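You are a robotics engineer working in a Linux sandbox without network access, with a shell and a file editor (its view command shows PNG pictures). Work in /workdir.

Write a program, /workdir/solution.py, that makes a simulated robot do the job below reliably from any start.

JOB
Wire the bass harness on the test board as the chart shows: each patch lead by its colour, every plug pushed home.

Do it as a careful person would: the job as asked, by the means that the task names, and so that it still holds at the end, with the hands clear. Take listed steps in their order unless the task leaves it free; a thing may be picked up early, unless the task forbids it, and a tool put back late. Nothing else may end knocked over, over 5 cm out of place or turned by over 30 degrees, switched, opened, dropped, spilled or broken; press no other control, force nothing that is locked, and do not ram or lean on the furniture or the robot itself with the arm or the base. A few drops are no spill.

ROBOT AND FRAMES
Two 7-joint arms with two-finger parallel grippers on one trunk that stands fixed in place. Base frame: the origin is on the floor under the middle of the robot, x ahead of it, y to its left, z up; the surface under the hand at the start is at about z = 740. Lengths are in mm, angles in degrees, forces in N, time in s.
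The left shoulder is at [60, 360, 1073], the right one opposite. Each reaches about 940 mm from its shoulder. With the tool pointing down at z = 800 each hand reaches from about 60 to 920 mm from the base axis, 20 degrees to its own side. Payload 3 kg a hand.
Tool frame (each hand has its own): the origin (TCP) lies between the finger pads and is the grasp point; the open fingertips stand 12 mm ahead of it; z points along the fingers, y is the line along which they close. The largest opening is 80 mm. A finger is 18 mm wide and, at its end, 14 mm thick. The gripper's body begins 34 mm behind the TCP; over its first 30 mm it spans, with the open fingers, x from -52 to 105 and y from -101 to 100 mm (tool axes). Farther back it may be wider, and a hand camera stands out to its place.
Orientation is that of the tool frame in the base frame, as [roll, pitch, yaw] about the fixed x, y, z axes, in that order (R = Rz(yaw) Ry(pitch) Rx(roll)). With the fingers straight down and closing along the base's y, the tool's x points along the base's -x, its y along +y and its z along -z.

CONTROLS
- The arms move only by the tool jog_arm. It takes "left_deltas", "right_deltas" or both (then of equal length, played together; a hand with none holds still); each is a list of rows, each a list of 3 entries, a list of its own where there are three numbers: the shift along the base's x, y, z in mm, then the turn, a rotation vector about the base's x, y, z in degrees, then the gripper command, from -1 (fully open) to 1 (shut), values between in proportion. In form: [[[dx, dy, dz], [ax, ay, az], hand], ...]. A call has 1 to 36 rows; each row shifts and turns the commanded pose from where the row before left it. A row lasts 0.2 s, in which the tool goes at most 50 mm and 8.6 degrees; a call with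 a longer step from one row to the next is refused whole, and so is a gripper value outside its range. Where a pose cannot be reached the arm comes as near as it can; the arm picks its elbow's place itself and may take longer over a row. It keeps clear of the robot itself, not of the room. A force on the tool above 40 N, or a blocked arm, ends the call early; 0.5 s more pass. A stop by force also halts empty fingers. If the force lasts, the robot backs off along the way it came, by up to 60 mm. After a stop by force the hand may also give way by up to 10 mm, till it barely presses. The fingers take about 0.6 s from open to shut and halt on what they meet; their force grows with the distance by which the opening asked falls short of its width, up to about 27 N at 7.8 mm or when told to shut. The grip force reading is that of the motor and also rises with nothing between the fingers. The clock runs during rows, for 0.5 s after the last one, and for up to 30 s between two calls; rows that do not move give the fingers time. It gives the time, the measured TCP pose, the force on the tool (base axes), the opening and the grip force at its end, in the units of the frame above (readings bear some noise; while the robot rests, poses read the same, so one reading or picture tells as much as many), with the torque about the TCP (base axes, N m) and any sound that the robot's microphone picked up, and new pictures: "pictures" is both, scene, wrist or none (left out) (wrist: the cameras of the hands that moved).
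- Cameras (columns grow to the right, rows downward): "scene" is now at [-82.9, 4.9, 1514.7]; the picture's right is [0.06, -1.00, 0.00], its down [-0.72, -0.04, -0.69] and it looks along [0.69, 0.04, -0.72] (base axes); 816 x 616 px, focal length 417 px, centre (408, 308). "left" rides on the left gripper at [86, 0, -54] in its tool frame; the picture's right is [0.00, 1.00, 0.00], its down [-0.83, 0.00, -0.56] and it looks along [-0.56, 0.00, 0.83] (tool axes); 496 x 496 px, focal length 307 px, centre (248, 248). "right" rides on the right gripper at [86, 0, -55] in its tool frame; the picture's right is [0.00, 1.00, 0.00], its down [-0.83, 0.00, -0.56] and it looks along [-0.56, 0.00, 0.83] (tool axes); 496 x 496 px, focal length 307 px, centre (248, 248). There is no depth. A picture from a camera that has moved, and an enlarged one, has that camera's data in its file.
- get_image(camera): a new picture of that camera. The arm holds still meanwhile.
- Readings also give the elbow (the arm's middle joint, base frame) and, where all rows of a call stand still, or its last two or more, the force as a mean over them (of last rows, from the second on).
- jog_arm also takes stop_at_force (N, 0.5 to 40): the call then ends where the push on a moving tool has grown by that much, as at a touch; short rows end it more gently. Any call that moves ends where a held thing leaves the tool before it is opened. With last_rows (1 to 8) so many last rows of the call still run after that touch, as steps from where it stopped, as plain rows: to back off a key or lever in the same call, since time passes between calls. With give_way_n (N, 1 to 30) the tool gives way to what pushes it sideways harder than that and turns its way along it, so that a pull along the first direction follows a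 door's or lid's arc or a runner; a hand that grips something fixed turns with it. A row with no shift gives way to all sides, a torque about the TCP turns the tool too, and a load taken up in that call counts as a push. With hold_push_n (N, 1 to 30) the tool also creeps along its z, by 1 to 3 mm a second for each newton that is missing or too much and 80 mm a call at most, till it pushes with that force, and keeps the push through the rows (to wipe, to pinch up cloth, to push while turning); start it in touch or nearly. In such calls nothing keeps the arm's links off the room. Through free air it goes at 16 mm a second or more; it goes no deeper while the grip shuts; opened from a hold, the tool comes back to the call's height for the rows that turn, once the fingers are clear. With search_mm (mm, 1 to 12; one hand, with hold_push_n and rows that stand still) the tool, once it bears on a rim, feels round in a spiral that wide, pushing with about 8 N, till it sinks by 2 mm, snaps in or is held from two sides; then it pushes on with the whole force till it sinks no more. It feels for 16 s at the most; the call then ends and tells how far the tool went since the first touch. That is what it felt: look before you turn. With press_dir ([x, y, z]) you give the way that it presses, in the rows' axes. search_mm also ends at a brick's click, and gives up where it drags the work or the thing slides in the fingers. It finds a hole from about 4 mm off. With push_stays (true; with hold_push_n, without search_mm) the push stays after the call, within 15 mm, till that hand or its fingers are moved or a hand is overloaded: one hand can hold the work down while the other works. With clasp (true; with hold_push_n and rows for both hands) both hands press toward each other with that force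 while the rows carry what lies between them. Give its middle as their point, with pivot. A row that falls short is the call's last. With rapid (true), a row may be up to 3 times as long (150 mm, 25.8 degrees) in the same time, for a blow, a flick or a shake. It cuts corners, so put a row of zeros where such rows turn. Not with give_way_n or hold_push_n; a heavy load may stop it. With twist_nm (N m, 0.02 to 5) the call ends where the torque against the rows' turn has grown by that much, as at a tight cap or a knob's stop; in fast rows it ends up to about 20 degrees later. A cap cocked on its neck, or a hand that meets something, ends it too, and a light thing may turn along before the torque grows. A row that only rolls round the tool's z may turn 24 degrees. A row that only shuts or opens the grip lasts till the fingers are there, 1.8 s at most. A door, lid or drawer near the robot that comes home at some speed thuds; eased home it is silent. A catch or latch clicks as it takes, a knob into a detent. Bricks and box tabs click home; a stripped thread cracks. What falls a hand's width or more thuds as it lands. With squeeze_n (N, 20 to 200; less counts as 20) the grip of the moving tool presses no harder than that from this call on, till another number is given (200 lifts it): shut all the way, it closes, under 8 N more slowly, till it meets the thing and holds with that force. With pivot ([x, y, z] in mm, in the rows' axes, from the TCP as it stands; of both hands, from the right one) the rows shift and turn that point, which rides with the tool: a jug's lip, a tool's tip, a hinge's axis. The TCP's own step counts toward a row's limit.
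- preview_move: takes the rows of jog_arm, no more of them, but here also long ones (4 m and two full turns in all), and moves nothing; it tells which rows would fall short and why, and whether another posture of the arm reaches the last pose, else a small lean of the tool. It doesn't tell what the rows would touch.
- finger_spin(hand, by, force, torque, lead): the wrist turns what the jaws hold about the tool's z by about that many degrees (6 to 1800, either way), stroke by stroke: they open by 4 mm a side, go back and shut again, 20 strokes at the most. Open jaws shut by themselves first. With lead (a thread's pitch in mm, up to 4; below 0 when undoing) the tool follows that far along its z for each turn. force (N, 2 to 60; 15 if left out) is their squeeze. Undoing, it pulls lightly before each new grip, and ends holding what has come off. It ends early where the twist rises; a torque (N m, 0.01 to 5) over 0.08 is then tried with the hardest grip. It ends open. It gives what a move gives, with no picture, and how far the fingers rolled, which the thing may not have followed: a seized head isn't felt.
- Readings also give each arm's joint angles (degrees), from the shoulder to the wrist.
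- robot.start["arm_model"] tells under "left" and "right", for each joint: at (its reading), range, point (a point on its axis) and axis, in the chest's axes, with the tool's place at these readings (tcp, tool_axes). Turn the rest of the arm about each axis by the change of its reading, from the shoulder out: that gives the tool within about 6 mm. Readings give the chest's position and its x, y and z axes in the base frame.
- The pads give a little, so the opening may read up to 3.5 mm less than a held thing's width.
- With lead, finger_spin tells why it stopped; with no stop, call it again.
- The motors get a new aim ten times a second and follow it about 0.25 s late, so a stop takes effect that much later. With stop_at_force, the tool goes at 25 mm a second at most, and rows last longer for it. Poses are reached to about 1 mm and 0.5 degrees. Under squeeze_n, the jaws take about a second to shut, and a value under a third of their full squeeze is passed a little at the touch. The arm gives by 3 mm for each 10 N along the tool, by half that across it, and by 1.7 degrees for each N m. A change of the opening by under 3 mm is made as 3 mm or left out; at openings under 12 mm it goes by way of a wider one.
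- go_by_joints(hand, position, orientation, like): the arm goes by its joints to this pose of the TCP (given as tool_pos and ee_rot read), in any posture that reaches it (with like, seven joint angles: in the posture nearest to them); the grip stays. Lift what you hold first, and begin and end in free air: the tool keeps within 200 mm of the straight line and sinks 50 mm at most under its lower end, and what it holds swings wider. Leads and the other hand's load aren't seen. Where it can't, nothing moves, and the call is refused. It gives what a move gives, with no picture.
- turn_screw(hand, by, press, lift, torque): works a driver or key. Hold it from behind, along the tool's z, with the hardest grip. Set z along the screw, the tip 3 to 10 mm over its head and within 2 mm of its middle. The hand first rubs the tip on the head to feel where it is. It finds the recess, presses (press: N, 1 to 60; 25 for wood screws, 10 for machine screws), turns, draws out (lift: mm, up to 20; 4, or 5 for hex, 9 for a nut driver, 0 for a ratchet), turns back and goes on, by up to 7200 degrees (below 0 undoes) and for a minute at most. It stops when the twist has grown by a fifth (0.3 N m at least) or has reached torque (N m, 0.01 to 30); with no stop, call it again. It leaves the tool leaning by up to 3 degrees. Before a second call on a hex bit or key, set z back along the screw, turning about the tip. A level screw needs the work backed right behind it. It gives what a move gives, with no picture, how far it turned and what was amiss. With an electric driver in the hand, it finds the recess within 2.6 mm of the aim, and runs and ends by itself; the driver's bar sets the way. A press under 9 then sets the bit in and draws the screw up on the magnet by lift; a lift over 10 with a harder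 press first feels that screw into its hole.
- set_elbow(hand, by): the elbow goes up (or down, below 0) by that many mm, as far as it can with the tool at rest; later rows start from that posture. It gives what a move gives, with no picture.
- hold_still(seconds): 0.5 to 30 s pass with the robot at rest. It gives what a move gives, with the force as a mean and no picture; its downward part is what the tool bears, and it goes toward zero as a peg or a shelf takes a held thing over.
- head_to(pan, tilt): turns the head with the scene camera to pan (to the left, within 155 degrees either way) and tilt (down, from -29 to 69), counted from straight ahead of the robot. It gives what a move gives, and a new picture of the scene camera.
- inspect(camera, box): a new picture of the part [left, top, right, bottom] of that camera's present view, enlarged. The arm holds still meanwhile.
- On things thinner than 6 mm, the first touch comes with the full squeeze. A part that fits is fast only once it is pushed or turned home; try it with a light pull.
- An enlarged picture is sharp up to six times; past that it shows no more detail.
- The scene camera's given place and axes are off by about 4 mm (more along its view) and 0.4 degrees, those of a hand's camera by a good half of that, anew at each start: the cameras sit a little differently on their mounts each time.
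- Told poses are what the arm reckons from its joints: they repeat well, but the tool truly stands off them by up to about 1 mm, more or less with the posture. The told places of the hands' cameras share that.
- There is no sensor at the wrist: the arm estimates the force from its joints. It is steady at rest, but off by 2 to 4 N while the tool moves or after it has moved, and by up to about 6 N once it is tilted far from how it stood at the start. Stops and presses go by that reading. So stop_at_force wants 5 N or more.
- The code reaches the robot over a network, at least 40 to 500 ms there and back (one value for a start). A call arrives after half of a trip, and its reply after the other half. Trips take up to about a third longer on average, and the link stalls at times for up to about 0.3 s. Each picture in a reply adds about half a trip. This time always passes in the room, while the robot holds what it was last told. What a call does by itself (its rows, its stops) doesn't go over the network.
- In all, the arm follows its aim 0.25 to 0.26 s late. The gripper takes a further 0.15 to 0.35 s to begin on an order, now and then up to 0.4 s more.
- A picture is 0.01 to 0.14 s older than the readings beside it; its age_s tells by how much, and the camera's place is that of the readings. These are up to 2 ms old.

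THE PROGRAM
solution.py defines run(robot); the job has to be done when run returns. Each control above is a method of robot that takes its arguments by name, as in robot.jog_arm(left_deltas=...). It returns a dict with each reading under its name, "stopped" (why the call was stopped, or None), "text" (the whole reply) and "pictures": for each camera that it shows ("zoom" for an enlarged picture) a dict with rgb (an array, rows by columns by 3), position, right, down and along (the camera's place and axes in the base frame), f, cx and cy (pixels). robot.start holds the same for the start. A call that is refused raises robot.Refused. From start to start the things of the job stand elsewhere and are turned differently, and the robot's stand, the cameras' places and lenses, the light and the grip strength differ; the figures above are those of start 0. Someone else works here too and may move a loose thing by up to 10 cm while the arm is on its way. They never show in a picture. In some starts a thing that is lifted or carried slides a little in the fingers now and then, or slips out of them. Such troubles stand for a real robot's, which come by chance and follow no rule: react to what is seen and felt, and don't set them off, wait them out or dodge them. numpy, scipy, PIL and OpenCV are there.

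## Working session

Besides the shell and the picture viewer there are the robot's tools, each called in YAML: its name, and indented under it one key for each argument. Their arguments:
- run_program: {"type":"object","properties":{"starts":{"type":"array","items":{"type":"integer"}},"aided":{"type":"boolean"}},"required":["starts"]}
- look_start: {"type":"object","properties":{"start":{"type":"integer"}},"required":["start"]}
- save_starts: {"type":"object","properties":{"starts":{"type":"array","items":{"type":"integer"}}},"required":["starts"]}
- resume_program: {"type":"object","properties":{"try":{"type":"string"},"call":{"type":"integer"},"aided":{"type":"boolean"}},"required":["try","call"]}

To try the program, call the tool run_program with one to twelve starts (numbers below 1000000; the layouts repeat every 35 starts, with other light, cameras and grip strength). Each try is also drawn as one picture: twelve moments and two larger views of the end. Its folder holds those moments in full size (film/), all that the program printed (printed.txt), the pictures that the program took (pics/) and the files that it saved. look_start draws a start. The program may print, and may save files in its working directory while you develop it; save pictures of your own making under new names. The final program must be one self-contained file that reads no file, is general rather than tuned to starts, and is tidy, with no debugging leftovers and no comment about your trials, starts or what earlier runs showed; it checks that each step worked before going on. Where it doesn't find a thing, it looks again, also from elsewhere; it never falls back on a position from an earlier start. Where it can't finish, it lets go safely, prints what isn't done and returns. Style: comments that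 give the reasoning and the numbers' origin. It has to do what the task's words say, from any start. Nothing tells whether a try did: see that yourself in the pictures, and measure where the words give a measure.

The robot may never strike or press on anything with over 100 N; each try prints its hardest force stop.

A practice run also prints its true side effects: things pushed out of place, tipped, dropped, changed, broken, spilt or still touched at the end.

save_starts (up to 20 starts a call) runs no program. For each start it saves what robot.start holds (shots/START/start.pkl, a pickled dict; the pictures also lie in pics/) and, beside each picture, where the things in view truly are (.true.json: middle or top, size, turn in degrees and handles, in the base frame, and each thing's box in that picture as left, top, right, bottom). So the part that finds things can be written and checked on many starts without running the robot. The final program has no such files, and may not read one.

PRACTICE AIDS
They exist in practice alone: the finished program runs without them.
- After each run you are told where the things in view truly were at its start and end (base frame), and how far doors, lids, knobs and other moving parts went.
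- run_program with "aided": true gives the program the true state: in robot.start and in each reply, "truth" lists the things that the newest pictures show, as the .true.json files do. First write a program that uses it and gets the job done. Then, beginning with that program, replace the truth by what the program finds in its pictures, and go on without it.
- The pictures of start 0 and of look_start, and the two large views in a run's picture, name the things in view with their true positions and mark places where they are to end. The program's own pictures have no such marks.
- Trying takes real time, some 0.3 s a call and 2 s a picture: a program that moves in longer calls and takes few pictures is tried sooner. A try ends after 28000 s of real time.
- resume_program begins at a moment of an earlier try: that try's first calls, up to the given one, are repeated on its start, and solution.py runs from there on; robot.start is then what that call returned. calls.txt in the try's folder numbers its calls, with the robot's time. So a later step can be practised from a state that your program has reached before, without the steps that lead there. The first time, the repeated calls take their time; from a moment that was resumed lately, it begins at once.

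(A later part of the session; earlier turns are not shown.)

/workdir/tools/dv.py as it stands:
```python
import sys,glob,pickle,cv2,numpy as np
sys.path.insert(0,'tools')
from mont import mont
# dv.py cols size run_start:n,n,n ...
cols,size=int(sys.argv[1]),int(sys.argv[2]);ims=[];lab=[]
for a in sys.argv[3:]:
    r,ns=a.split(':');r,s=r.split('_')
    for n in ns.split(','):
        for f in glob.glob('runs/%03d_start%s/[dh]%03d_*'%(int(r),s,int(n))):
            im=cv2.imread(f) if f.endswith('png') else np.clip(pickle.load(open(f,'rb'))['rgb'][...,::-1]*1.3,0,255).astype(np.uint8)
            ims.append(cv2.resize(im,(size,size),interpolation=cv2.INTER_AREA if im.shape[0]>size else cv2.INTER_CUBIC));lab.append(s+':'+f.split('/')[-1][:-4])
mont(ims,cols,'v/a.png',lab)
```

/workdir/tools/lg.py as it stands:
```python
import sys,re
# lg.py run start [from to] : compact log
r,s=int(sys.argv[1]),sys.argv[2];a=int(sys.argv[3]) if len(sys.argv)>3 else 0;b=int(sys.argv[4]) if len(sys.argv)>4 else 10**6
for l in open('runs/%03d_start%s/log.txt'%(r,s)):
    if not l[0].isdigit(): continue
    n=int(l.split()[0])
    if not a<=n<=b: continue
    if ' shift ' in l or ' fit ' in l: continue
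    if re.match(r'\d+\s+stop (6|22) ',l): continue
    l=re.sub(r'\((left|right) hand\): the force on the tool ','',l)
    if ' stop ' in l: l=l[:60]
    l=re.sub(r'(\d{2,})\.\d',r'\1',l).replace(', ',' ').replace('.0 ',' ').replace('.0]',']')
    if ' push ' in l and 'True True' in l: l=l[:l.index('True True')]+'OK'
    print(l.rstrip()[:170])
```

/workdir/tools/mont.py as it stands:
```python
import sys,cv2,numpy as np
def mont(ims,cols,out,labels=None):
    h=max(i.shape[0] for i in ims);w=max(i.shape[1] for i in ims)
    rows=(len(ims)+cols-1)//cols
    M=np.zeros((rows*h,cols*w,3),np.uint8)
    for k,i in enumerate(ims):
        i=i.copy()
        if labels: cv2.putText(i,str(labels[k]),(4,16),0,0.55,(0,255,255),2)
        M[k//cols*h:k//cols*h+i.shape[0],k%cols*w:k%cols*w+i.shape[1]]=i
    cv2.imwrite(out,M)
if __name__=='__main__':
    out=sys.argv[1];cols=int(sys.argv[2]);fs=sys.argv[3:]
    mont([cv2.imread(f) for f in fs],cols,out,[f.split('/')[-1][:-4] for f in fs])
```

run_program:
  starts: [79,90,99,104,97,82,89,73,88,96,101,102]

```text
start 79: the program ran to its end; ended at 618 s after 283 calls; force stops 0; side effects: none; picture: runs/023_start79/film.png
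truly, at the start (base frame, mm): red patch lead middle [560.0, 364.0, 744.0]; red plug middle [647.0, 421.0, 746.0], turned -69.0 degrees; red plug middle [661.0, 385.0, 746.0], turned -67.0 degrees; white patch lead middle [772.0, -350.0, 743.0]; white plug middle [843.0, -271.0, 746.0], turned -53.0 degrees; white plug middle [866.0, -301.0, 746.0], turned -53.0 degrees; blue patch lead middle [520.0, 361.0, 744.0]; blue plug middle [621.0, 326.0, 746.0], turned -119.0 degrees; blue plug middle [601.0, 294.0, 746.0], turned -119.0 degrees; green patch lead middle [619.0, -487.0, 743.0]; green plug middle [714.0, -439.0, 746.0], turned -74.0 degrees; green plug middle [725.0, -476.0, 746.0], turned -74.0 degrees
truly, at the end (base frame, mm): red patch lead middle [588.0, 125.0, 761.0]; red plug middle [679.0, 203.0, 780.0], turned -90.0 degrees; white patch lead middle [581.0, 58.0, 769.0]; white plug middle [681.0, 3.0, 780.0], turned 90.0 degrees; white plug middle [681.0, 115.0, 780.0], turned 90.0 degrees; blue patch lead middle [583.0, -96.0, 761.0]; blue plug middle [681.0, -33.0, 780.0], turned -91.0 degrees; blue plug middle [681.0, -145.0, 780.0], turned -90.0 degrees; green patch lead middle [586.0, -151.0, 769.0]; green plug middle [681.0, -233.0, 780.0], turned 90.0 degrees; green plug middle [681.0, -69.0, 780.0], turned 90.0 degrees
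All eight plugs are home.

start 90: the program ran to its end; ended at 661 s after 315 calls; force stops 0; side effects: none; picture: runs/023_start90/film.png
truly, at the start (base frame, mm): red patch lead middle [463.0, 419.0, 743.0]; red plug middle [571.0, 431.0, 746.0], turned -90.0 degrees; red plug middle [557.0, 399.0, 746.0], turned -86.0 degrees; white patch lead middle [632.0, -364.0, 743.0]; white plug middle [718.0, -303.0, 746.0], turned -65.0 degrees; white plug middle [734.0, -337.0, 746.0], turned -65.0 degrees; blue patch lead middle [424.0, 376.0, 744.0]; blue plug middle [521.0, 350.0, 746.0], turned -119.0 degrees; blue plug middle [514.0, 311.0, 746.0], turned -118.0 degrees; green patch lead middle [550.0, -357.0, 744.0]; green plug middle [656.0, -358.0, 746.0], turned -102.0 degrees; green plug middle [648.0, -396.0, 746.0], turned -101.0 degrees; wiring chart middle [830.0, -23.0, 873.0], turned -92.0 degrees
truly, at the end (base frame, mm): red patch lead middle [488.0, 170.0, 761.0]; red plug middle [579.0, 253.0, 780.0], turned -90.0 degrees; red plug middle [579.0, 89.0, 780.0], turned -90.0 degrees; white patch lead middle [483.0, 115.0, 762.0]; white plug middle [581.0, 165.0, 780.0], turned -90.0 degrees; white plug middle [581.0, 53.0, 780.0], turned -90.0 degrees; blue patch lead middle [483.0, -33.0, 762.0]; blue plug middle [581.0, 17.0, 780.0], turned -90.0 degrees; blue plug middle [581.0, -95.0, 780.0], turned -90.0 degrees; green patch lead middle [487.0, -100.0, 767.0]; green plug middle [581.0, -19.0, 780.0], turned -90.0 degrees; green plug middle [582.0, -183.0, 780.0], turned -90.0 degrees
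Trying again: the right arm didn't reach its aim.
All eight plugs are home.

start 99: the program ran to its end; ended at 1507 s after 592 calls; force stops 3, the hardest at 40 N; side effects: green patch lead a on the floor; green patch lead b on the floor; picture: runs/023_start99/film.png
truly, at the start (base frame, mm): red patch lead middle [699.0, 395.0, 747.0]; red plug middle [783.0, 454.0, 746.0], turned -65.0 degrees; red plug middle [799.0, 420.0, 746.0], turned -65.0 degrees; white patch lead middle [809.0, -195.0, 745.0]; white plug middle [886.0, -144.0, 746.0], turned -111.0 degrees; white plug middle [872.0, -180.0, 746.0], turned -111.0 degrees; blue patch lead middle [622.0, 386.0, 743.0]; blue plug middle [727.0, 371.0, 746.0], turned -109.0 degrees; blue plug middle [715.0, 335.0, 746.0], turned -109.0 degrees; green patch lead middle [737.0, -266.0, 743.0]; green plug middle [845.0, -273.0, 746.0], turned -109.0 degrees; green plug middle [832.0, -309.0, 746.0], turned -109.0 degrees; wiring chart middle [900.0, 143.0, 873.0], turned -91.0 degrees
truly, at the end (base frame, mm): red patch lead middle [587.0, 171.0, 764.0]; red plug middle [679.0, 90.0, 780.0], turned 89.0 degrees; red plug middle [679.0, 253.0, 780.0], turned 90.0 degrees; white patch lead middle [649.0, 71.0, 772.0]; white plug middle [681.0, 53.0, 780.0], turned -90.0 degrees; white plug middle [681.0, 165.0, 780.0], turned -90.0 degrees; blue patch lead middle [581.0, -39.0, 768.0]; blue plug middle [681.0, -95.0, 780.0], turned 90.0 degrees; blue plug middle [681.0, 17.0, 780.0], turned 90.0 degrees; green plug middle [405.0, -360.0, 6.0], turned -110.0 degrees
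Trying again: the green lead slipped out of the fingers.
Trying again: the fingers missed the green cord.
Trying again: the green lead is nowhere to be seen.
Trying again: the green lead is nowhere to be seen.
Trying again: the green lead is nowhere to be seen.
Trying again: the green lead is nowhere to be seen.
Trying again: the green lead is nowhere to be seen.
Trying again: the green lead is nowhere to be seen.
Trying again: the green lead is nowhere to be seen.
Trying again: the green lead is nowhere to be seen.
Trying again: the green lead is nowhere to be seen.
Trying again: the green lead is nowhere to be seen.
Trying again: the green lead is nowhere to be seen.
Stopped: debug time cap.
Not done, these leads aren't home: green.

start 104: the program ran to its end; ended at 937 s after 425 calls; force stops 0; side effects: none; picture: runs/023_start104/film.png
truly, at the start (base frame, mm): red patch lead middle [791.0, 262.0, 743.0]; red plug middle [862.0, 268.0, 746.0], turned -55.0 degrees; red plug middle [884.0, 237.0, 746.0], turned -55.0 degrees; white patch lead middle [532.0, -382.0, 743.0]; white plug middle [615.0, -316.0, 746.0], turned -62.0 degrees; white plug middle [633.0, -350.0, 746.0], turned -62.0 degrees; blue patch lead middle [625.0, 253.0, 743.0]; blue plug middle [703.0, 325.0, 746.0], turned -58.0 degrees; blue plug middle [723.0, 293.0, 746.0], turned -58.0 degrees; green patch lead middle [769.0, -327.0, 743.0]; green plug middle [874.0, -343.0, 746.0], turned -109.0 degrees; green plug middle [862.0, -379.0, 746.0], turned -109.0 degrees
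truly, at the end (base frame, mm): red patch lead middle [611.0, 134.0, 765.0]; red plug middle [679.0, 203.0, 780.0], turned 90.0 degrees; red plug middle [679.0, 39.0, 780.0], turned -90.0 degrees; white patch lead middle [582.0, 59.0, 763.0]; white plug middle [681.0, 3.0, 780.0], turned 90.0 degrees; white plug middle [681.0, 115.0, 780.0], turned 90.0 degrees; blue patch lead middle [584.0, -89.0, 759.0]; blue plug middle [681.0, -33.0, 780.0], turned -90.0 degrees; blue plug middle [682.0, -145.0, 780.0], turned -90.0 degrees; green patch lead middle [588.0, -151.0, 762.0]; green plug middle [682.0, -233.0, 780.0], turned 90.0 degrees; green plug middle [681.0, -69.0, 780.0], turned 90.0 degrees
Trying again: the green plug won't go into socket 8.
Trying again: the green plug sits badly in the fingers.
All eight plugs are home.

start 97: the program ran to its end; ended at 627 s after 278 calls; force stops 1, the hardest at 40 N; side effects: none; picture: runs/023_start97/film.png
truly, at the start (base frame, mm): red patch lead middle [731.0, 258.0, 743.0]; red plug middle [833.0, 244.0, 746.0], turned -108.0 degrees; red plug middle [822.0, 208.0, 746.0], turned -108.0 degrees; white patch lead middle [602.0, -391.0, 743.0]; white plug middle [705.0, -416.0, 746.0], turned -114.0 degrees; white plug middle [690.0, -450.0, 746.0], turned -114.0 degrees; blue patch lead middle [615.0, 273.0, 743.0]; blue plug middle [721.0, 262.0, 746.0], turned -106.0 degrees; blue plug middle [710.0, 225.0, 746.0], turned -106.0 degrees; green patch lead middle [521.0, -510.0, 743.0]; green plug middle [625.0, -490.0, 746.0], turned -89.0 degrees; green plug middle [625.0, -528.0, 746.0], turned -89.0 degrees
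truly, at the end (base frame, mm): red patch lead middle [538.0, 20.0, 763.0]; red plug middle [629.0, -61.0, 780.0], turned 90.0 degrees; red plug middle [629.0, 103.0, 780.0], turned 90.0 degrees; white patch lead middle [533.0, -39.0, 760.0]; white plug middle [631.0, 15.0, 780.0], turned -90.0 degrees; white plug middle [631.0, -97.0, 780.0], turned -90.0 degrees; blue patch lead middle [532.0, -190.0, 761.0]; blue plug middle [631.0, -245.0, 780.0], turned 90.0 degrees; blue plug middle [631.0, -133.0, 780.0], turned 90.0 degrees; green patch lead middle [537.0, -250.0, 762.0]; green plug middle [631.0, -169.0, 780.0], turned -90.0 degrees; green plug middle [631.0, -333.0, 780.0], turned -90.0 degrees
All eight plugs are home.

start 82: the program ran to its end; ended at 697 s after 287 calls; force stops 0; side effects: none; picture: runs/023_start82/film.png
truly, at the start (base frame, mm): red patch lead middle [639.0, 285.0, 743.0]; red plug middle [729.0, 336.0, 746.0], turned -71.0 degrees; red plug middle [742.0, 300.0, 746.0], turned -71.0 degrees; white patch lead middle [564.0, -427.0, 743.0]; white plug middle [669.0, -411.0, 746.0], turned -91.0 degrees; white plug middle [668.0, -449.0, 746.0], turned -91.0 degrees; blue patch lead middle [751.0, 76.0, 797.0]; blue plug middle [829.0, 102.0, 746.0], turned -88.0 degrees; blue plug middle [830.0, 64.0, 746.0], turned -88.0 degrees; green patch lead middle [729.0, -494.0, 743.0]; green plug middle [832.0, -527.0, 746.0], turned -126.0 degrees; green plug middle [810.0, -558.0, 746.0], turned -126.0 degrees
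truly, at the end (base frame, mm): red patch lead middle [588.0, 20.0, 761.0]; red plug middle [679.0, 103.0, 780.0], turned -90.0 degrees; red plug middle [679.0, -61.0, 780.0], turned -90.0 degrees; white patch lead middle [581.0, -41.0, 767.0]; white plug middle [682.0, -97.0, 780.0], turned 90.0 degrees; white plug middle [681.0, 15.0, 780.0], turned 90.0 degrees; blue patch lead middle [586.0, -190.0, 754.0]; blue plug middle [682.0, -245.0, 780.0], turned 90.0 degrees; blue plug middle [681.0, -133.0, 780.0], turned 91.0 degrees; green patch lead middle [588.0, -256.0, 762.0]; green plug middle [682.0, -169.0, 780.0], turned -90.0 degrees; green plug middle [682.0, -333.0, 780.0], turned -90.0 degrees
Trying again: the blue lead's cord can't be reached.
Trying again: the blue lead's cord can't be reached.
All eight plugs are home.

start 89: the program ran to its end; ended at 695 s after 266 calls; force stops 0; side effects: none; picture: runs/023_start89/film.png
truly, at the start (base frame, mm): red patch lead middle [681.0, 298.0, 743.0]; red plug middle [772.0, 347.0, 746.0], turned -72.0 degrees; red plug middle [783.0, 311.0, 746.0], turned -72.0 degrees; white patch lead middle [577.0, -265.0, 743.0]; white plug middle [681.0, -243.0, 746.0], turned -89.0 degrees; white plug middle [682.0, -281.0, 746.0], turned -89.0 degrees; blue patch lead middle [825.0, 166.0, 770.0]; blue plug middle [915.0, 168.0, 746.0], turned -94.0 degrees; blue plug middle [913.0, 131.0, 746.0], turned -94.0 degrees; green patch lead middle [825.0, -479.0, 743.0]; green plug middle [915.0, -424.0, 746.0], turned -69.0 degrees; green plug middle [929.0, -459.0, 746.0], turned -69.0 degrees
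truly, at the end (base frame, mm): red patch lead middle [638.0, 71.0, 761.0]; red plug middle [729.0, 153.0, 780.0], turned -90.0 degrees; white patch lead middle [632.0, 10.0, 764.0]; white plug middle [731.0, 65.0, 780.0], turned 90.0 degrees; blue patch lead middle [635.0, -142.0, 762.0]; blue plug middle [731.0, -195.0, 780.0], turned 90.0 degrees; blue plug middle [731.0, -83.0, 780.0], turned 90.0 degrees; green patch lead middle [638.0, -200.0, 761.0]; green plug middle [731.0, -119.0, 780.0], turned -90.0 degrees; green plug middle [731.0, -283.0, 780.0], turned -90.0 degrees
All eight plugs are home.

start 73: the program ran to its end; ended at 650 s after 296 calls; force stops 2, the hardest at 40 N; side effects: none; picture: runs/023_start73/film.png
truly, at the start (base frame, mm): red patch lead middle [455.0, 344.0, 743.0]; red plug middle [558.0, 344.0, 746.0], turned -100.0 degrees; red plug middle [551.0, 307.0, 746.0], turned -100.0 degrees; white patch lead middle [692.0, -331.0, 744.0]; white plug middle [755.0, -243.0, 746.0], turned -64.0 degrees; white plug middle [771.0, -277.0, 746.0], turned -64.0 degrees; blue patch lead middle [408.0, 212.0, 743.0]; blue plug middle [513.0, 226.0, 746.0], turned -93.0 degrees; blue plug middle [512.0, 188.0, 746.0], turned -93.0 degrees; green patch lead middle [667.0, -402.0, 743.0]; green plug middle [762.0, -449.0, 746.0], turned -127.0 degrees; green plug middle [739.0, -479.0, 746.0], turned -127.0 degrees; wiring chart middle [785.0, 58.0, 873.0], turned -91.0 degrees
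truly, at the end (base frame, mm): red patch lead middle [487.0, 71.0, 764.0]; red plug middle [579.0, -11.0, 780.0], turned 90.0 degrees; red plug middle [579.0, 153.0, 780.0], turned 91.0 degrees; white patch lead middle [486.0, -6.0, 760.0]; white plug middle [581.0, 65.0, 780.0], turned -90.0 degrees; white plug middle [582.0, -47.0, 780.0], turned -90.0 degrees; blue patch lead middle [483.0, -140.0, 761.0]; blue plug middle [582.0, -83.0, 780.0], turned -90.0 degrees; blue plug middle [582.0, -195.0, 780.0], turned -90.0 degrees; green patch lead middle [488.0, -207.0, 762.0]; green plug middle [581.0, -119.0, 780.0], turned -90.0 degrees; green plug middle [582.0, -283.0, 780.0], turned -90.0 degrees
Trying again: the green lead slipped out of the fingers.
All eight plugs are home.

start 88: the program ran to its end; ended at 767 s after 331 calls; force stops 1, the hardest at 40 N; side effects: none; picture: runs/023_start88/film.png
truly, at the start (base frame, mm): red patch lead middle [814.0, 235.0, 743.0]; white patch lead middle [584.0, -435.0, 743.0]; white plug middle [685.0, -403.0, 746.0], turned -83.0 degrees; white plug middle [690.0, -440.0, 746.0], turned -83.0 degrees; blue patch lead middle [787.0, 209.0, 746.0]; blue plug middle [890.0, 186.0, 746.0], turned -112.0 degrees; blue plug middle [875.0, 150.0, 746.0], turned -114.0 degrees; green patch lead middle [815.0, -529.0, 743.0]; green plug middle [903.0, -470.0, 746.0], turned -67.0 degrees; green plug middle [918.0, -505.0, 746.0], turned -67.0 degrees
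truly, at the end (base frame, mm): red patch lead middle [638.0, 25.0, 762.0]; red plug middle [729.0, 103.0, 780.0], turned -90.0 degrees; red plug middle [729.0, -61.0, 780.0], turned -91.0 degrees; white patch lead middle [644.0, -43.0, 762.0]; white plug middle [731.0, 15.0, 780.0], turned 90.0 degrees; blue patch lead middle [635.0, -194.0, 757.0]; blue plug middle [732.0, -133.0, 780.0], turned -90.0 degrees; blue plug middle [732.0, -245.0, 780.0], turned -90.0 degrees; green patch lead middle [637.0, -250.0, 762.0]; green plug middle [732.0, -169.0, 780.0], turned -90.0 degrees; green plug middle [732.0, -333.0, 780.0], turned -90.0 degrees
All eight plugs are home.

start 96: the program ran to its end; ended at 19 s after 17 calls; force stops 0; side effects: none; picture: runs/023_start96/film.png
truly, at the start (base frame, mm): red patch lead middle [789.0, 432.0, 744.0]; red plug middle [893.0, 423.0, 746.0], turned -110.0 degrees; red plug middle [880.0, 387.0, 746.0], turned -109.0 degrees; white patch lead middle [788.0, -310.0, 743.0]; white plug middle [873.0, -247.0, 746.0], turned -65.0 degrees; white plug middle [890.0, -282.0, 746.0], turned -64.0 degrees; blue patch lead middle [691.0, 408.0, 743.0]; blue plug middle [796.0, 418.0, 746.0], turned -95.0 degrees; green patch lead middle [774.0, -301.0, 745.0]; green plug middle [864.0, -354.0, 746.0], turned -129.0 degrees; green plug middle [844.0, -380.0, 746.0], turned -133.0 degrees; wiring chart middle [884.0, 50.0, 873.0], turned -91.0 degrees
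truly, at the end (base frame, mm): red patch lead middle [789.0, 432.0, 744.0]; red plug middle [893.0, 423.0, 746.0], turned -110.0 degrees; red plug middle [880.0, 387.0, 746.0], turned -109.0 degrees; white patch lead middle [788.0, -310.0, 743.0]; white plug middle [873.0, -247.0, 746.0], turned -65.0 degrees; white plug middle [890.0, -282.0, 746.0], turned -64.0 degrees; blue patch lead middle [691.0, 408.0, 743.0]; blue plug middle [796.0, 418.0, 746.0], turned -95.0 degrees; green patch lead middle [774.0, -301.0, 745.0]; green plug middle [864.0, -354.0, 746.0], turned -129.0 degrees; green plug middle [844.0, -380.0, 746.0], turned -133.0 degrees
Stopped: the board or its chart can't be made out.
Not done, these leads aren't home: red, white, blue, green.

start 101: the program ran to its end; ended at 598 s after 268 calls; force stops 0; side effects: none; picture: runs/023_start101/film.png
truly, at the start (base frame, mm): red patch lead middle [776.0, 356.0, 743.0]; red plug middle [879.0, 353.0, 746.0], turned -102.0 degrees; red plug middle [871.0, 316.0, 746.0], turned -102.0 degrees; white patch lead middle [765.0, -290.0, 743.0]; white plug middle [860.0, -244.0, 746.0], turned -75.0 degrees; white plug middle [870.0, -281.0, 746.0], turned -75.0 degrees; blue patch lead middle [678.0, 429.0, 743.0]; blue plug middle [779.0, 399.0, 746.0], turned -117.0 degrees; blue plug middle [762.0, 365.0, 746.0], turned -117.0 degrees; green patch lead middle [781.0, -385.0, 743.0]; green plug middle [869.0, -326.0, 746.0], turned -67.0 degrees; green plug middle [884.0, -361.0, 746.0], turned -67.0 degrees
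truly, at the end (base frame, mm): red patch lead middle [587.0, 171.0, 764.0]; red plug middle [679.0, 253.0, 780.0], turned -90.0 degrees; red plug middle [679.0, 89.0, 780.0], turned -90.0 degrees; white patch lead middle [581.0, 109.0, 766.0]; white plug middle [681.0, 53.0, 780.0], turned 90.0 degrees; white plug middle [681.0, 165.0, 780.0], turned 90.0 degrees; blue patch lead middle [581.0, -39.0, 765.0]; blue plug middle [681.0, -95.0, 780.0], turned 90.0 degrees; blue plug middle [681.0, 17.0, 780.0], turned 90.0 degrees; green patch lead middle [585.0, -102.0, 772.0]; green plug middle [681.0, -183.0, 780.0], turned 90.0 degrees; green plug middle [681.0, -19.0, 780.0], turned 90.0 degrees
All eight plugs are home.

start 102: the program ran to its end; ended at 611 s after 277 calls; force stops 0; side effects: none; picture: runs/023_start102/film.png
truly, at the start (base frame, mm): red patch lead middle [786.0, 278.0, 745.0]; red plug middle [877.0, 300.0, 746.0], turned -88.0 degrees; red plug middle [879.0, 262.0, 746.0], turned -88.0 degrees; white patch lead middle [676.0, -402.0, 743.0]; white plug middle [775.0, -364.0, 746.0], turned -80.0 degrees; white plug middle [782.0, -401.0, 746.0], turned -80.0 degrees; blue patch lead middle [621.0, 305.0, 743.0]; blue plug middle [725.0, 289.0, 746.0], turned -110.0 degrees; blue plug middle [713.0, 253.0, 746.0], turned -110.0 degrees; green patch lead middle [618.0, -491.0, 743.0]; green plug middle [717.0, -454.0, 746.0], turned -80.0 degrees; green plug middle [724.0, -492.0, 746.0], turned -80.0 degrees
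truly, at the end (base frame, mm): red patch lead middle [641.0, 75.0, 760.0]; red plug middle [729.0, 153.0, 780.0], turned -90.0 degrees; red plug middle [729.0, -11.0, 780.0], turned -90.0 degrees; white patch lead middle [632.0, 9.0, 763.0]; white plug middle [731.0, -47.0, 780.0], turned 90.0 degrees; white plug middle [731.0, 65.0, 780.0], turned 90.0 degrees; blue patch lead middle [633.0, -140.0, 760.0]; blue plug middle [731.0, -195.0, 780.0], turned 90.0 degrees; blue plug middle [731.0, -83.0, 780.0], turned 90.0 degrees; green patch lead middle [637.0, -200.0, 762.0]; green plug middle [731.0, -119.0, 780.0], turned -90.0 degrees; green plug middle [731.0, -283.0, 780.0], turned -90.0 degrees
All eight plugs are home.
```

```bash
cd /workdir; ls runs/023_start96/pics; cat runs/023_start96/calls.txt; cat src/p2_see.py
```

```text
000_left.json
000_left.png
000_right.json
000_right.png
000_scene.json
000_scene.png
004_scene.json
004_scene.png
005_zoom.json
005_zoom.png
006_zoom.json
006_zoom.png
007_scene.json
007_scene.png
008_scene.json
008_scene.png
009_zoom.json
009_zoom.png
010_zoom.json
010_zoom.png
011_scene.json
011_scene.png
012_scene.json
012_scene.png
013_zoom.json
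013_zoom.png
014_zoom.json
014_zoom.png
015_scene.json
015_scene.png
016_scene.json
016_scene.png
017_zoom.json
017_zoom.png
018_zoom.json
018_zoom.png
1 2.0 s jog_arm
2 5.3 s jog_arm
3 5.5 s get_image
4 5.9 s inspect
5 7.5 s inspect
6 8.9 s head_to
7 9.2 s get_image
8 9.6 s inspect
9 11.3 s inspect
10 12.7 s head_to
11 13.1 s get_image
12 13.3 s inspect
13 15.0 s inspect
14 16.7 s head_to
15 16.9 s get_image
16 17.2 s inspect
17 18.9 s inspect


# ==== Pictures ==================================================================================

class View:
    """A picture with its camera. `shift` corrects the told place of the camera, and `hidden`
    lists convex bodies (by their corners) that cover parts of the picture."""

    def __init__(self, picture, shift=0.0, hidden=()):
        self.rgb = np.asarray(picture["rgb"], np.float32)
        self.place = np.asarray(picture["position"], float) + shift
        self.axes = np.array([picture["right"], picture["down"], picture["along"]], float)
        self.f = float(picture["f"])
        self.centre = np.array([picture["cx"], picture["cy"]]) - 0.5    # as an array index
        self.free = self.uncovered(hidden)

    def project(self, points):
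        d = (np.asarray(points, float) - self.place) @ self.axes.T
        return self.centre + self.f * d[..., :2] / np.maximum(d[..., 2:], 1.0)

    def uncovered(self, bodies):
        mask = np.ones(self.rgb.shape[:2], np.float32)
        for body in bodies:
            outline = cv2.convexHull(np.clip(self.project(body), -2e4, 2e4).astype(np.int32))
            cv2.fillConvexPoly(mask, outline, 0)
        return mask

    def sample(self, points, image=None):
        """The picture (or an image made from it) where these points of space appear."""
        return read(self.rgb if image is None else image, self.project(points))

    def sees(self, points):
        pixel = self.project(points)
        inside = ((pixel >= 0) & (pixel <= np.array(self.free.shape[::-1]) - 1)).all(-1)
        return inside & (read(self.free, pixel) > 0.99)


def read(image, pixels):
    """Interpolated values of an image at (column, row) pairs in an array of any shape."""
    flat = np.asarray(pixels, np.float32).reshape(-1, 2)
    count, wide = len(flat), 4096               # remap takes no more than 32767 in a row
    flat = np.resize(flat, (-(-count // wide), min(count, wide), 2))
    values = cv2.remap(image, flat, None, cv2.INTER_LINEAR, borderMode=cv2.BORDER_REPLICATE)
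    return values.reshape((-1,) + image.shape[2:])[:count].reshape(np.shape(pixels)[:-1] + image.shape[2:])


def log_of(rgb):
    """Logarithms make contrasts independent of the light; the offset tames noise in the dark."""
    return np.log(np.maximum(rgb, 0) + 12.0)


def disc(diameter):
    return cv2.getStructuringElement(cv2.MORPH_ELLIPSE, (diameter, diameter))


def level_grid(x0, x1, y0, y1, z):
    """Points 1 mm apart on a level plane; the first index runs along x, the second along y."""
    x, y = np.meshgrid(np.arange(x0, x1), np.arange(y0, y1), indexing="ij")
    return np.stack([x, y, np.full(x.shape, z)], -1)


def tints(log):
    """How red, blue and green each pixel is, scaled to about 1 on a lead. Wood and floor tiles
    are reddish too, but hold far more green than blue, which the red lead doesn't."""
    r, g, b = np.moveaxis(log, -1, 0)
    return {"red": (r - g - 0.9 * np.maximum(g - b - 0.15, 0)) / 1.1,
            "blue": (b - np.maximum(r, g)) / 0.7,
            "green": (g - np.maximum(r, b)) / 0.7}


# ==== Finding the board and the chart ===========================================================

def find_board(view):
    """The board by its row of eight bright rings with dark holes, or None."""
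    grid = level_grid(400, 1000, -500, 450, TABLE + SOCKET_UP)
    grey = log_of(view.sample(grid).mean(-1))
    radius = np.hypot(*np.mgrid[-12:13, -12:13])

    def mean_over(mask):
        return cv2.filter2D(grey, -1, (mask / mask.sum()).astype(np.float32))

    ring = mean_over((radius > 3.5) & (radius < 6.3))
    rings = np.minimum(ring - mean_over((radius > 8.5) & (radius < 11)),
                       2 * (ring - mean_over(radius < 1.5)))
    rings = np.clip(cv2.dilate(rings, disc(3)), 0, 0.6) / 0.6 * view.sees(grid)
    best, board = 0.7, None                     # at least this share of the rings must show
    for yaw in np.arange(-20, 20.1, 0.4):
        steps = np.rint(np.outer(SOCKET_V, heading(yaw + 90)[:2])).astype(int)
        score = np.mean([np.roll(rings, -step, (0, 1)) for step in steps], 0)
        score = cv2.GaussianBlur(score.astype(np.float32), (0, 0), 1)
        if score.max() > best:
            best = score.max()
            board = Frame(*grid[np.unravel_index(score.argmax(), score.shape)][:2], yaw)
    return board


def find_chart(view, board, guess=None):
    """The chart by the upper and side edges of its white face, or None. The blue channel sets
    it off best from the beige wall."""
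    blue = log_of(cv2.GaussianBlur(view.rgb[..., 2], (0, 0), 0.8))
    half, along = CHART_WIDE / 2, np.linspace(0.03, 0.97, 14)
    side = CHART_HIGH * (0.25 + 0.75 * along)   # the board may hide the lowest quarter

    def rim(inset):
        return np.vstack([chart_point(Frame(0, 0, 0), a, b) for a, b in (
            (CHART_WIDE * along - half, CHART_HIGH - inset), (inset - half, side), (half - inset, side))])

    def search(xs, ys, yaws, inset):
        best, found = 0.0, None
        places = np.stack(np.meshgrid(xs, ys, [0.0]), -1).reshape(-1, 1, 3)
        for yaw in yaws:
            inner, outer = (view.sample(places + rim(d) @ Frame(0, 0, yaw).axes(), blue) for d in (inset, -inset))
            score = np.clip(inner - outer, -0.3, 0.3).mean(1) / 0.3
            if score.max() > best:
                best, found = score.max(), Frame(*places[score.argmax(), 0, :2], yaw)
        return found, best

    if guess is None:
        guess, _ = search(board.x + np.arange(60, 330, 6), board.y + np.arange(-330, 330, 6),
                          board.yaw + np.arange(-24, 25, 3), 7)
    score = 0.0
    for step, inset in ((2.0, 4.0), (0.7, 1.5)):
        if guess is not None:
            near = np.arange(-6, 7) * step
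            guess, score = search(guess.x + near, guess.y + near, guess.yaw + near / 3, inset)
    return guess if score > 0.55 else None


def read_chart(view, chart):
    """The two sockets of each colour, or None. The diagram shows the sockets in their order on
    the board, each with a dot from which a wire of the lead's colour runs down."""
    paper = np.median(log_of(view.sample(chart_point(chart, np.linspace(-190, 190, 40), 45.0))), 0)
    wiring = {colour: [] for colour in COLOURS}
    for socket, x in enumerate(TERMINAL_X):
        strip = chart_point(chart, x + np.arange(-7, 7.1, 0.5)[:, None], TERMINAL_Y - np.arange(0.0, 18))
        strength = {colour: np.median(tint, 1).max()
                    for colour, tint in tints(log_of(view.sample(strip)) - paper).items()}
        colour = max(strength, key=strength.get)
        wiring[colour if strength[colour] > 0.35 else "white"].append(socket)
    return wiring if all(len(pair) == 2 for pair in wiring.values()) else None
```

```bash
cd /workdir; python3 tools/lg.py 23 99 | cut -c1-170 | head -120
```

```text
1 t50 lead red 2 205 166 True {'white': (np.float64(0.0) np.float64(0.0)) 'blue': (np.fl True
2 t50 pinch whole left [636 380 753 88 0 0] 22 153 [632 170 966 -90 -0 0]
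4 t65 pinched 1.7 [-1 0 -0.7 0.1 -0.1 0.2]
5 t98 plugs red [-81 158 0 11] [-104 86 -8 11]
6 t98 grip 2 left 0 15 23 0 25 242 False
7 t104 hover 125
9 t112 shut 9.9
11 t117 held [2.1 0.1 -7.8] 1.4 9.9
13 t129 push 2 OK
14 t138 plugs red [-79 158 30 11]
15 t138 grip 0 left 0 15 23 0 18 156 False
16 t143 hover 129
18 t150 shut 9.9
20 t156 held [2.2 -0 -7.6] 0 9.9
22 t165 push 0 OK
23 t189 lead white 2 162 197 False {'blue': (np.float64(0.0) np.float64(0.0)) 'green': (np.fl False
24 t189 no grip None 0 False 0 False
25 t189 no grip None 0 False 0 False
26 t189 no grip None 0 False 0 True
27 t189 no grip None 0 False 1.6 True
28 t189 pinch whole right [807 -241 755 94 0 0] 22 126 [703 -359 993 89 0 0]
29    resync [807 -241 787 94 0 0] [-2.2 -2.2 -0.1 0 0 0.1] [1.4 -0.3 1] [-2.5 60 16 68 -18 53 -77]
30    stop None 5 1 passed its limit at 40  N (the readings
31 t208 pinched 2 [1.1 0.4 -2.8 0 -0 0]
32    resync [801 -241 1088 94 -0 -0.1] [0.6 1.1 -2.9 0 0 0.1] [-0.3 -0.8 -1.6] [-1.9 43 20 54 -13 84 -80]
33 t251 plugs white [-78 -401 -58 10] [-117 -359 -12 10]
34 t251 grip 1 right 10 15 26 6 25 298 False
35 t262 hover 88
37 t270 shut 10
38 t272 hang 15 130 right
39    resync [572 -323 1165 -1.9 14 -0.1] [-0.1 0.1 -3.6 0 0 0] [0.2 1.3 -1.2] [-4.9 -17 8.6 127 1.2 54 5.1]
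41 t306 held [4.7 0.5 -2.7] 5.7 10
43 t317 push 1 OK
44 t334 plugs white [-146 -24 112 10]
45 t334 grip 3 right 0 15 23 0 25 179 False
46 t350 hover 123
48 t358 shut 9.9
50 t365 held [5.7 0.2 -10] 0.5 9.9
52 t380 push 3 OK
53 t403 lead blue 2 180 166 True {'green': (np.float64(0.0) np.float64(0.0))} True
54 t403 pinch whole left [552 405 752 75 0 0] 22 166 [607 -39 953 -90 -0 0]
56 t417 pinched 2 [-0.1 0.1 0.4 -0.1 0.1 -0]
57 t450 plugs blue [-99 -116 -4 11] [-100 -40 0 11]
58 t450 grip 6 right 0 15 23 0 25 208 False
59 t463 hover 99
61 t470 shut 9.9
63 t475 held [2.6 0.1 -8.7] 2.1 9.9
65 t489 push 6 OK
66    resync [635 -4.6 858 0 -21 0] [-0.2 0.3 -2.6 0.3 0.4 0.2] [-1 -2.7 -0.1] [32 49 -3.5 73 13 75 24]
67 t508 plugs blue [-98 -29 40 11]
68 t508 grip 4 right 0 15 23 0 24 179 False
69 t522 hover 107
71 t530 shut 9.9
73 t535 held [1.8 0.3 -8.4] 0.4 9.9
75 t548 push 4 OK
76 t572 lead green 2 175 166 True {} True
77 t572 pinch whole right [665 -255 754 77 18 0] 22 165 [607 -179 954 89 0 0]
79 t587 pinched 0.9 [1 0 0.5 -0 -0.3 0]
80 t599 TROUBLE the green lead slipped out of the fingers
81 t609 check [5 7]
84 t628 lead green 2 32 73 False {} False
85 t628 no grip None 0 False 0 False
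86 t628 no grip None 0 False 0 False
87 t628 no grip None 0 False 0 True
88 t628 no grip None 0 False 0 True
89 t628 pinch whole right [687 -240 769 36 18 0] 22 21 [763 -309 1099 89 0 0]
90    stop None 5 1 passed its limit at 40  N (the readings
91 t643 pinched 4.9 [-2.1 3.7 -0.7 0.2 0 -0.5]
92 t643 TROUBLE the fingers missed the green cord
93 t653 check [5 7]
96 t671 lead green 2 32 91 False {} False
97 t671 pinch whole right [688 -241 769 38 18 0] 22 21 [763 -309 1098 89 0 0]
98 t686 pinched 4.6 [0 -0.7 -1.1 -0.2 0.3 0]
99 t730 plugs green
100 t788 TROUBLE the green lead is nowhere to be seen
101 t796 check [5 7]
104 t857 TROUBLE the green lead is nowhere to be seen
105 t864 check [5 7]
108 t924 TROUBLE the green lead is nowhere to be seen
109 t932 check [5 7]
112 t991 TROUBLE the green lead is nowhere to be seen
113    resync [686 153 908 0 -21 0] [1.8 0.2 2.6 0 -0.3 -0.1] [-0.3 -3.3 0.3] [24 43 -11 76 13 82 10]
114 t1006 check [0 1 2 3]
119 t1016 check [4 5 6 7]
124 t1074 TROUBLE the green lead is nowhere to be seen
125 t1082 check [5 7]
128 t1142 TROUBLE the green lead is nowhere to be seen
129 t1149 check [5 7]
132 t1209 TROUBLE the green lead is nowhere to be seen
133 t1217 check [5 7]
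136 t1275 TROUBLE the green lead is nowhere to be seen
137 t1283 check [5 7]
140    resync [400 -515 1060 0 0 0] [-1.6 2.3 0.2 -0.1 0.1 -0.1] [0.8 1.8 -1.4] [-53 -34 27 150 17 62 -38]
141    resync [718 88 1014 -50 -1 0] [-1 -0.9 2.1 0.1 -0.2 0] [1.2 -1.3 -2.4] [36 34 -18 79 10 69 -32]
142 t1350 TROUBLE the green lead is nowhere to be seen
143 t1358 check [5 7]
146 t1418 TROUBLE the green lead is nowhere to be seen
147 t1430 check [0 1 2 3]
152 t1440 check [4 5 6 7]
157    untwist [-116 -38 123 91 34 89 0.1] [-29 -30 4.8 150 3 60 -27]
158 t1501 TROUBLE the green lead is nowhere to be seen
```

```bash
cd /workdir; python3 tools/dv.py 3 500 23_99:23,28,76,77,84,89,96,97,99; cp v/a.png v/b.png; python3 - <<'EOF'
import cv2,numpy as np
a=[cv2.resize(cv2.imread(f'/workdir/runs/023_start96/pics/{n}.png'),(816,616)) for n in ('004_scene','005_zoom','006_zoom','010_zoom')]
cv2.imwrite('/workdir/v/a.png',np.vstack([np.hstack(a[:2]),np.hstack(a[2:])]))
EOF
```

```text
(no output)
```

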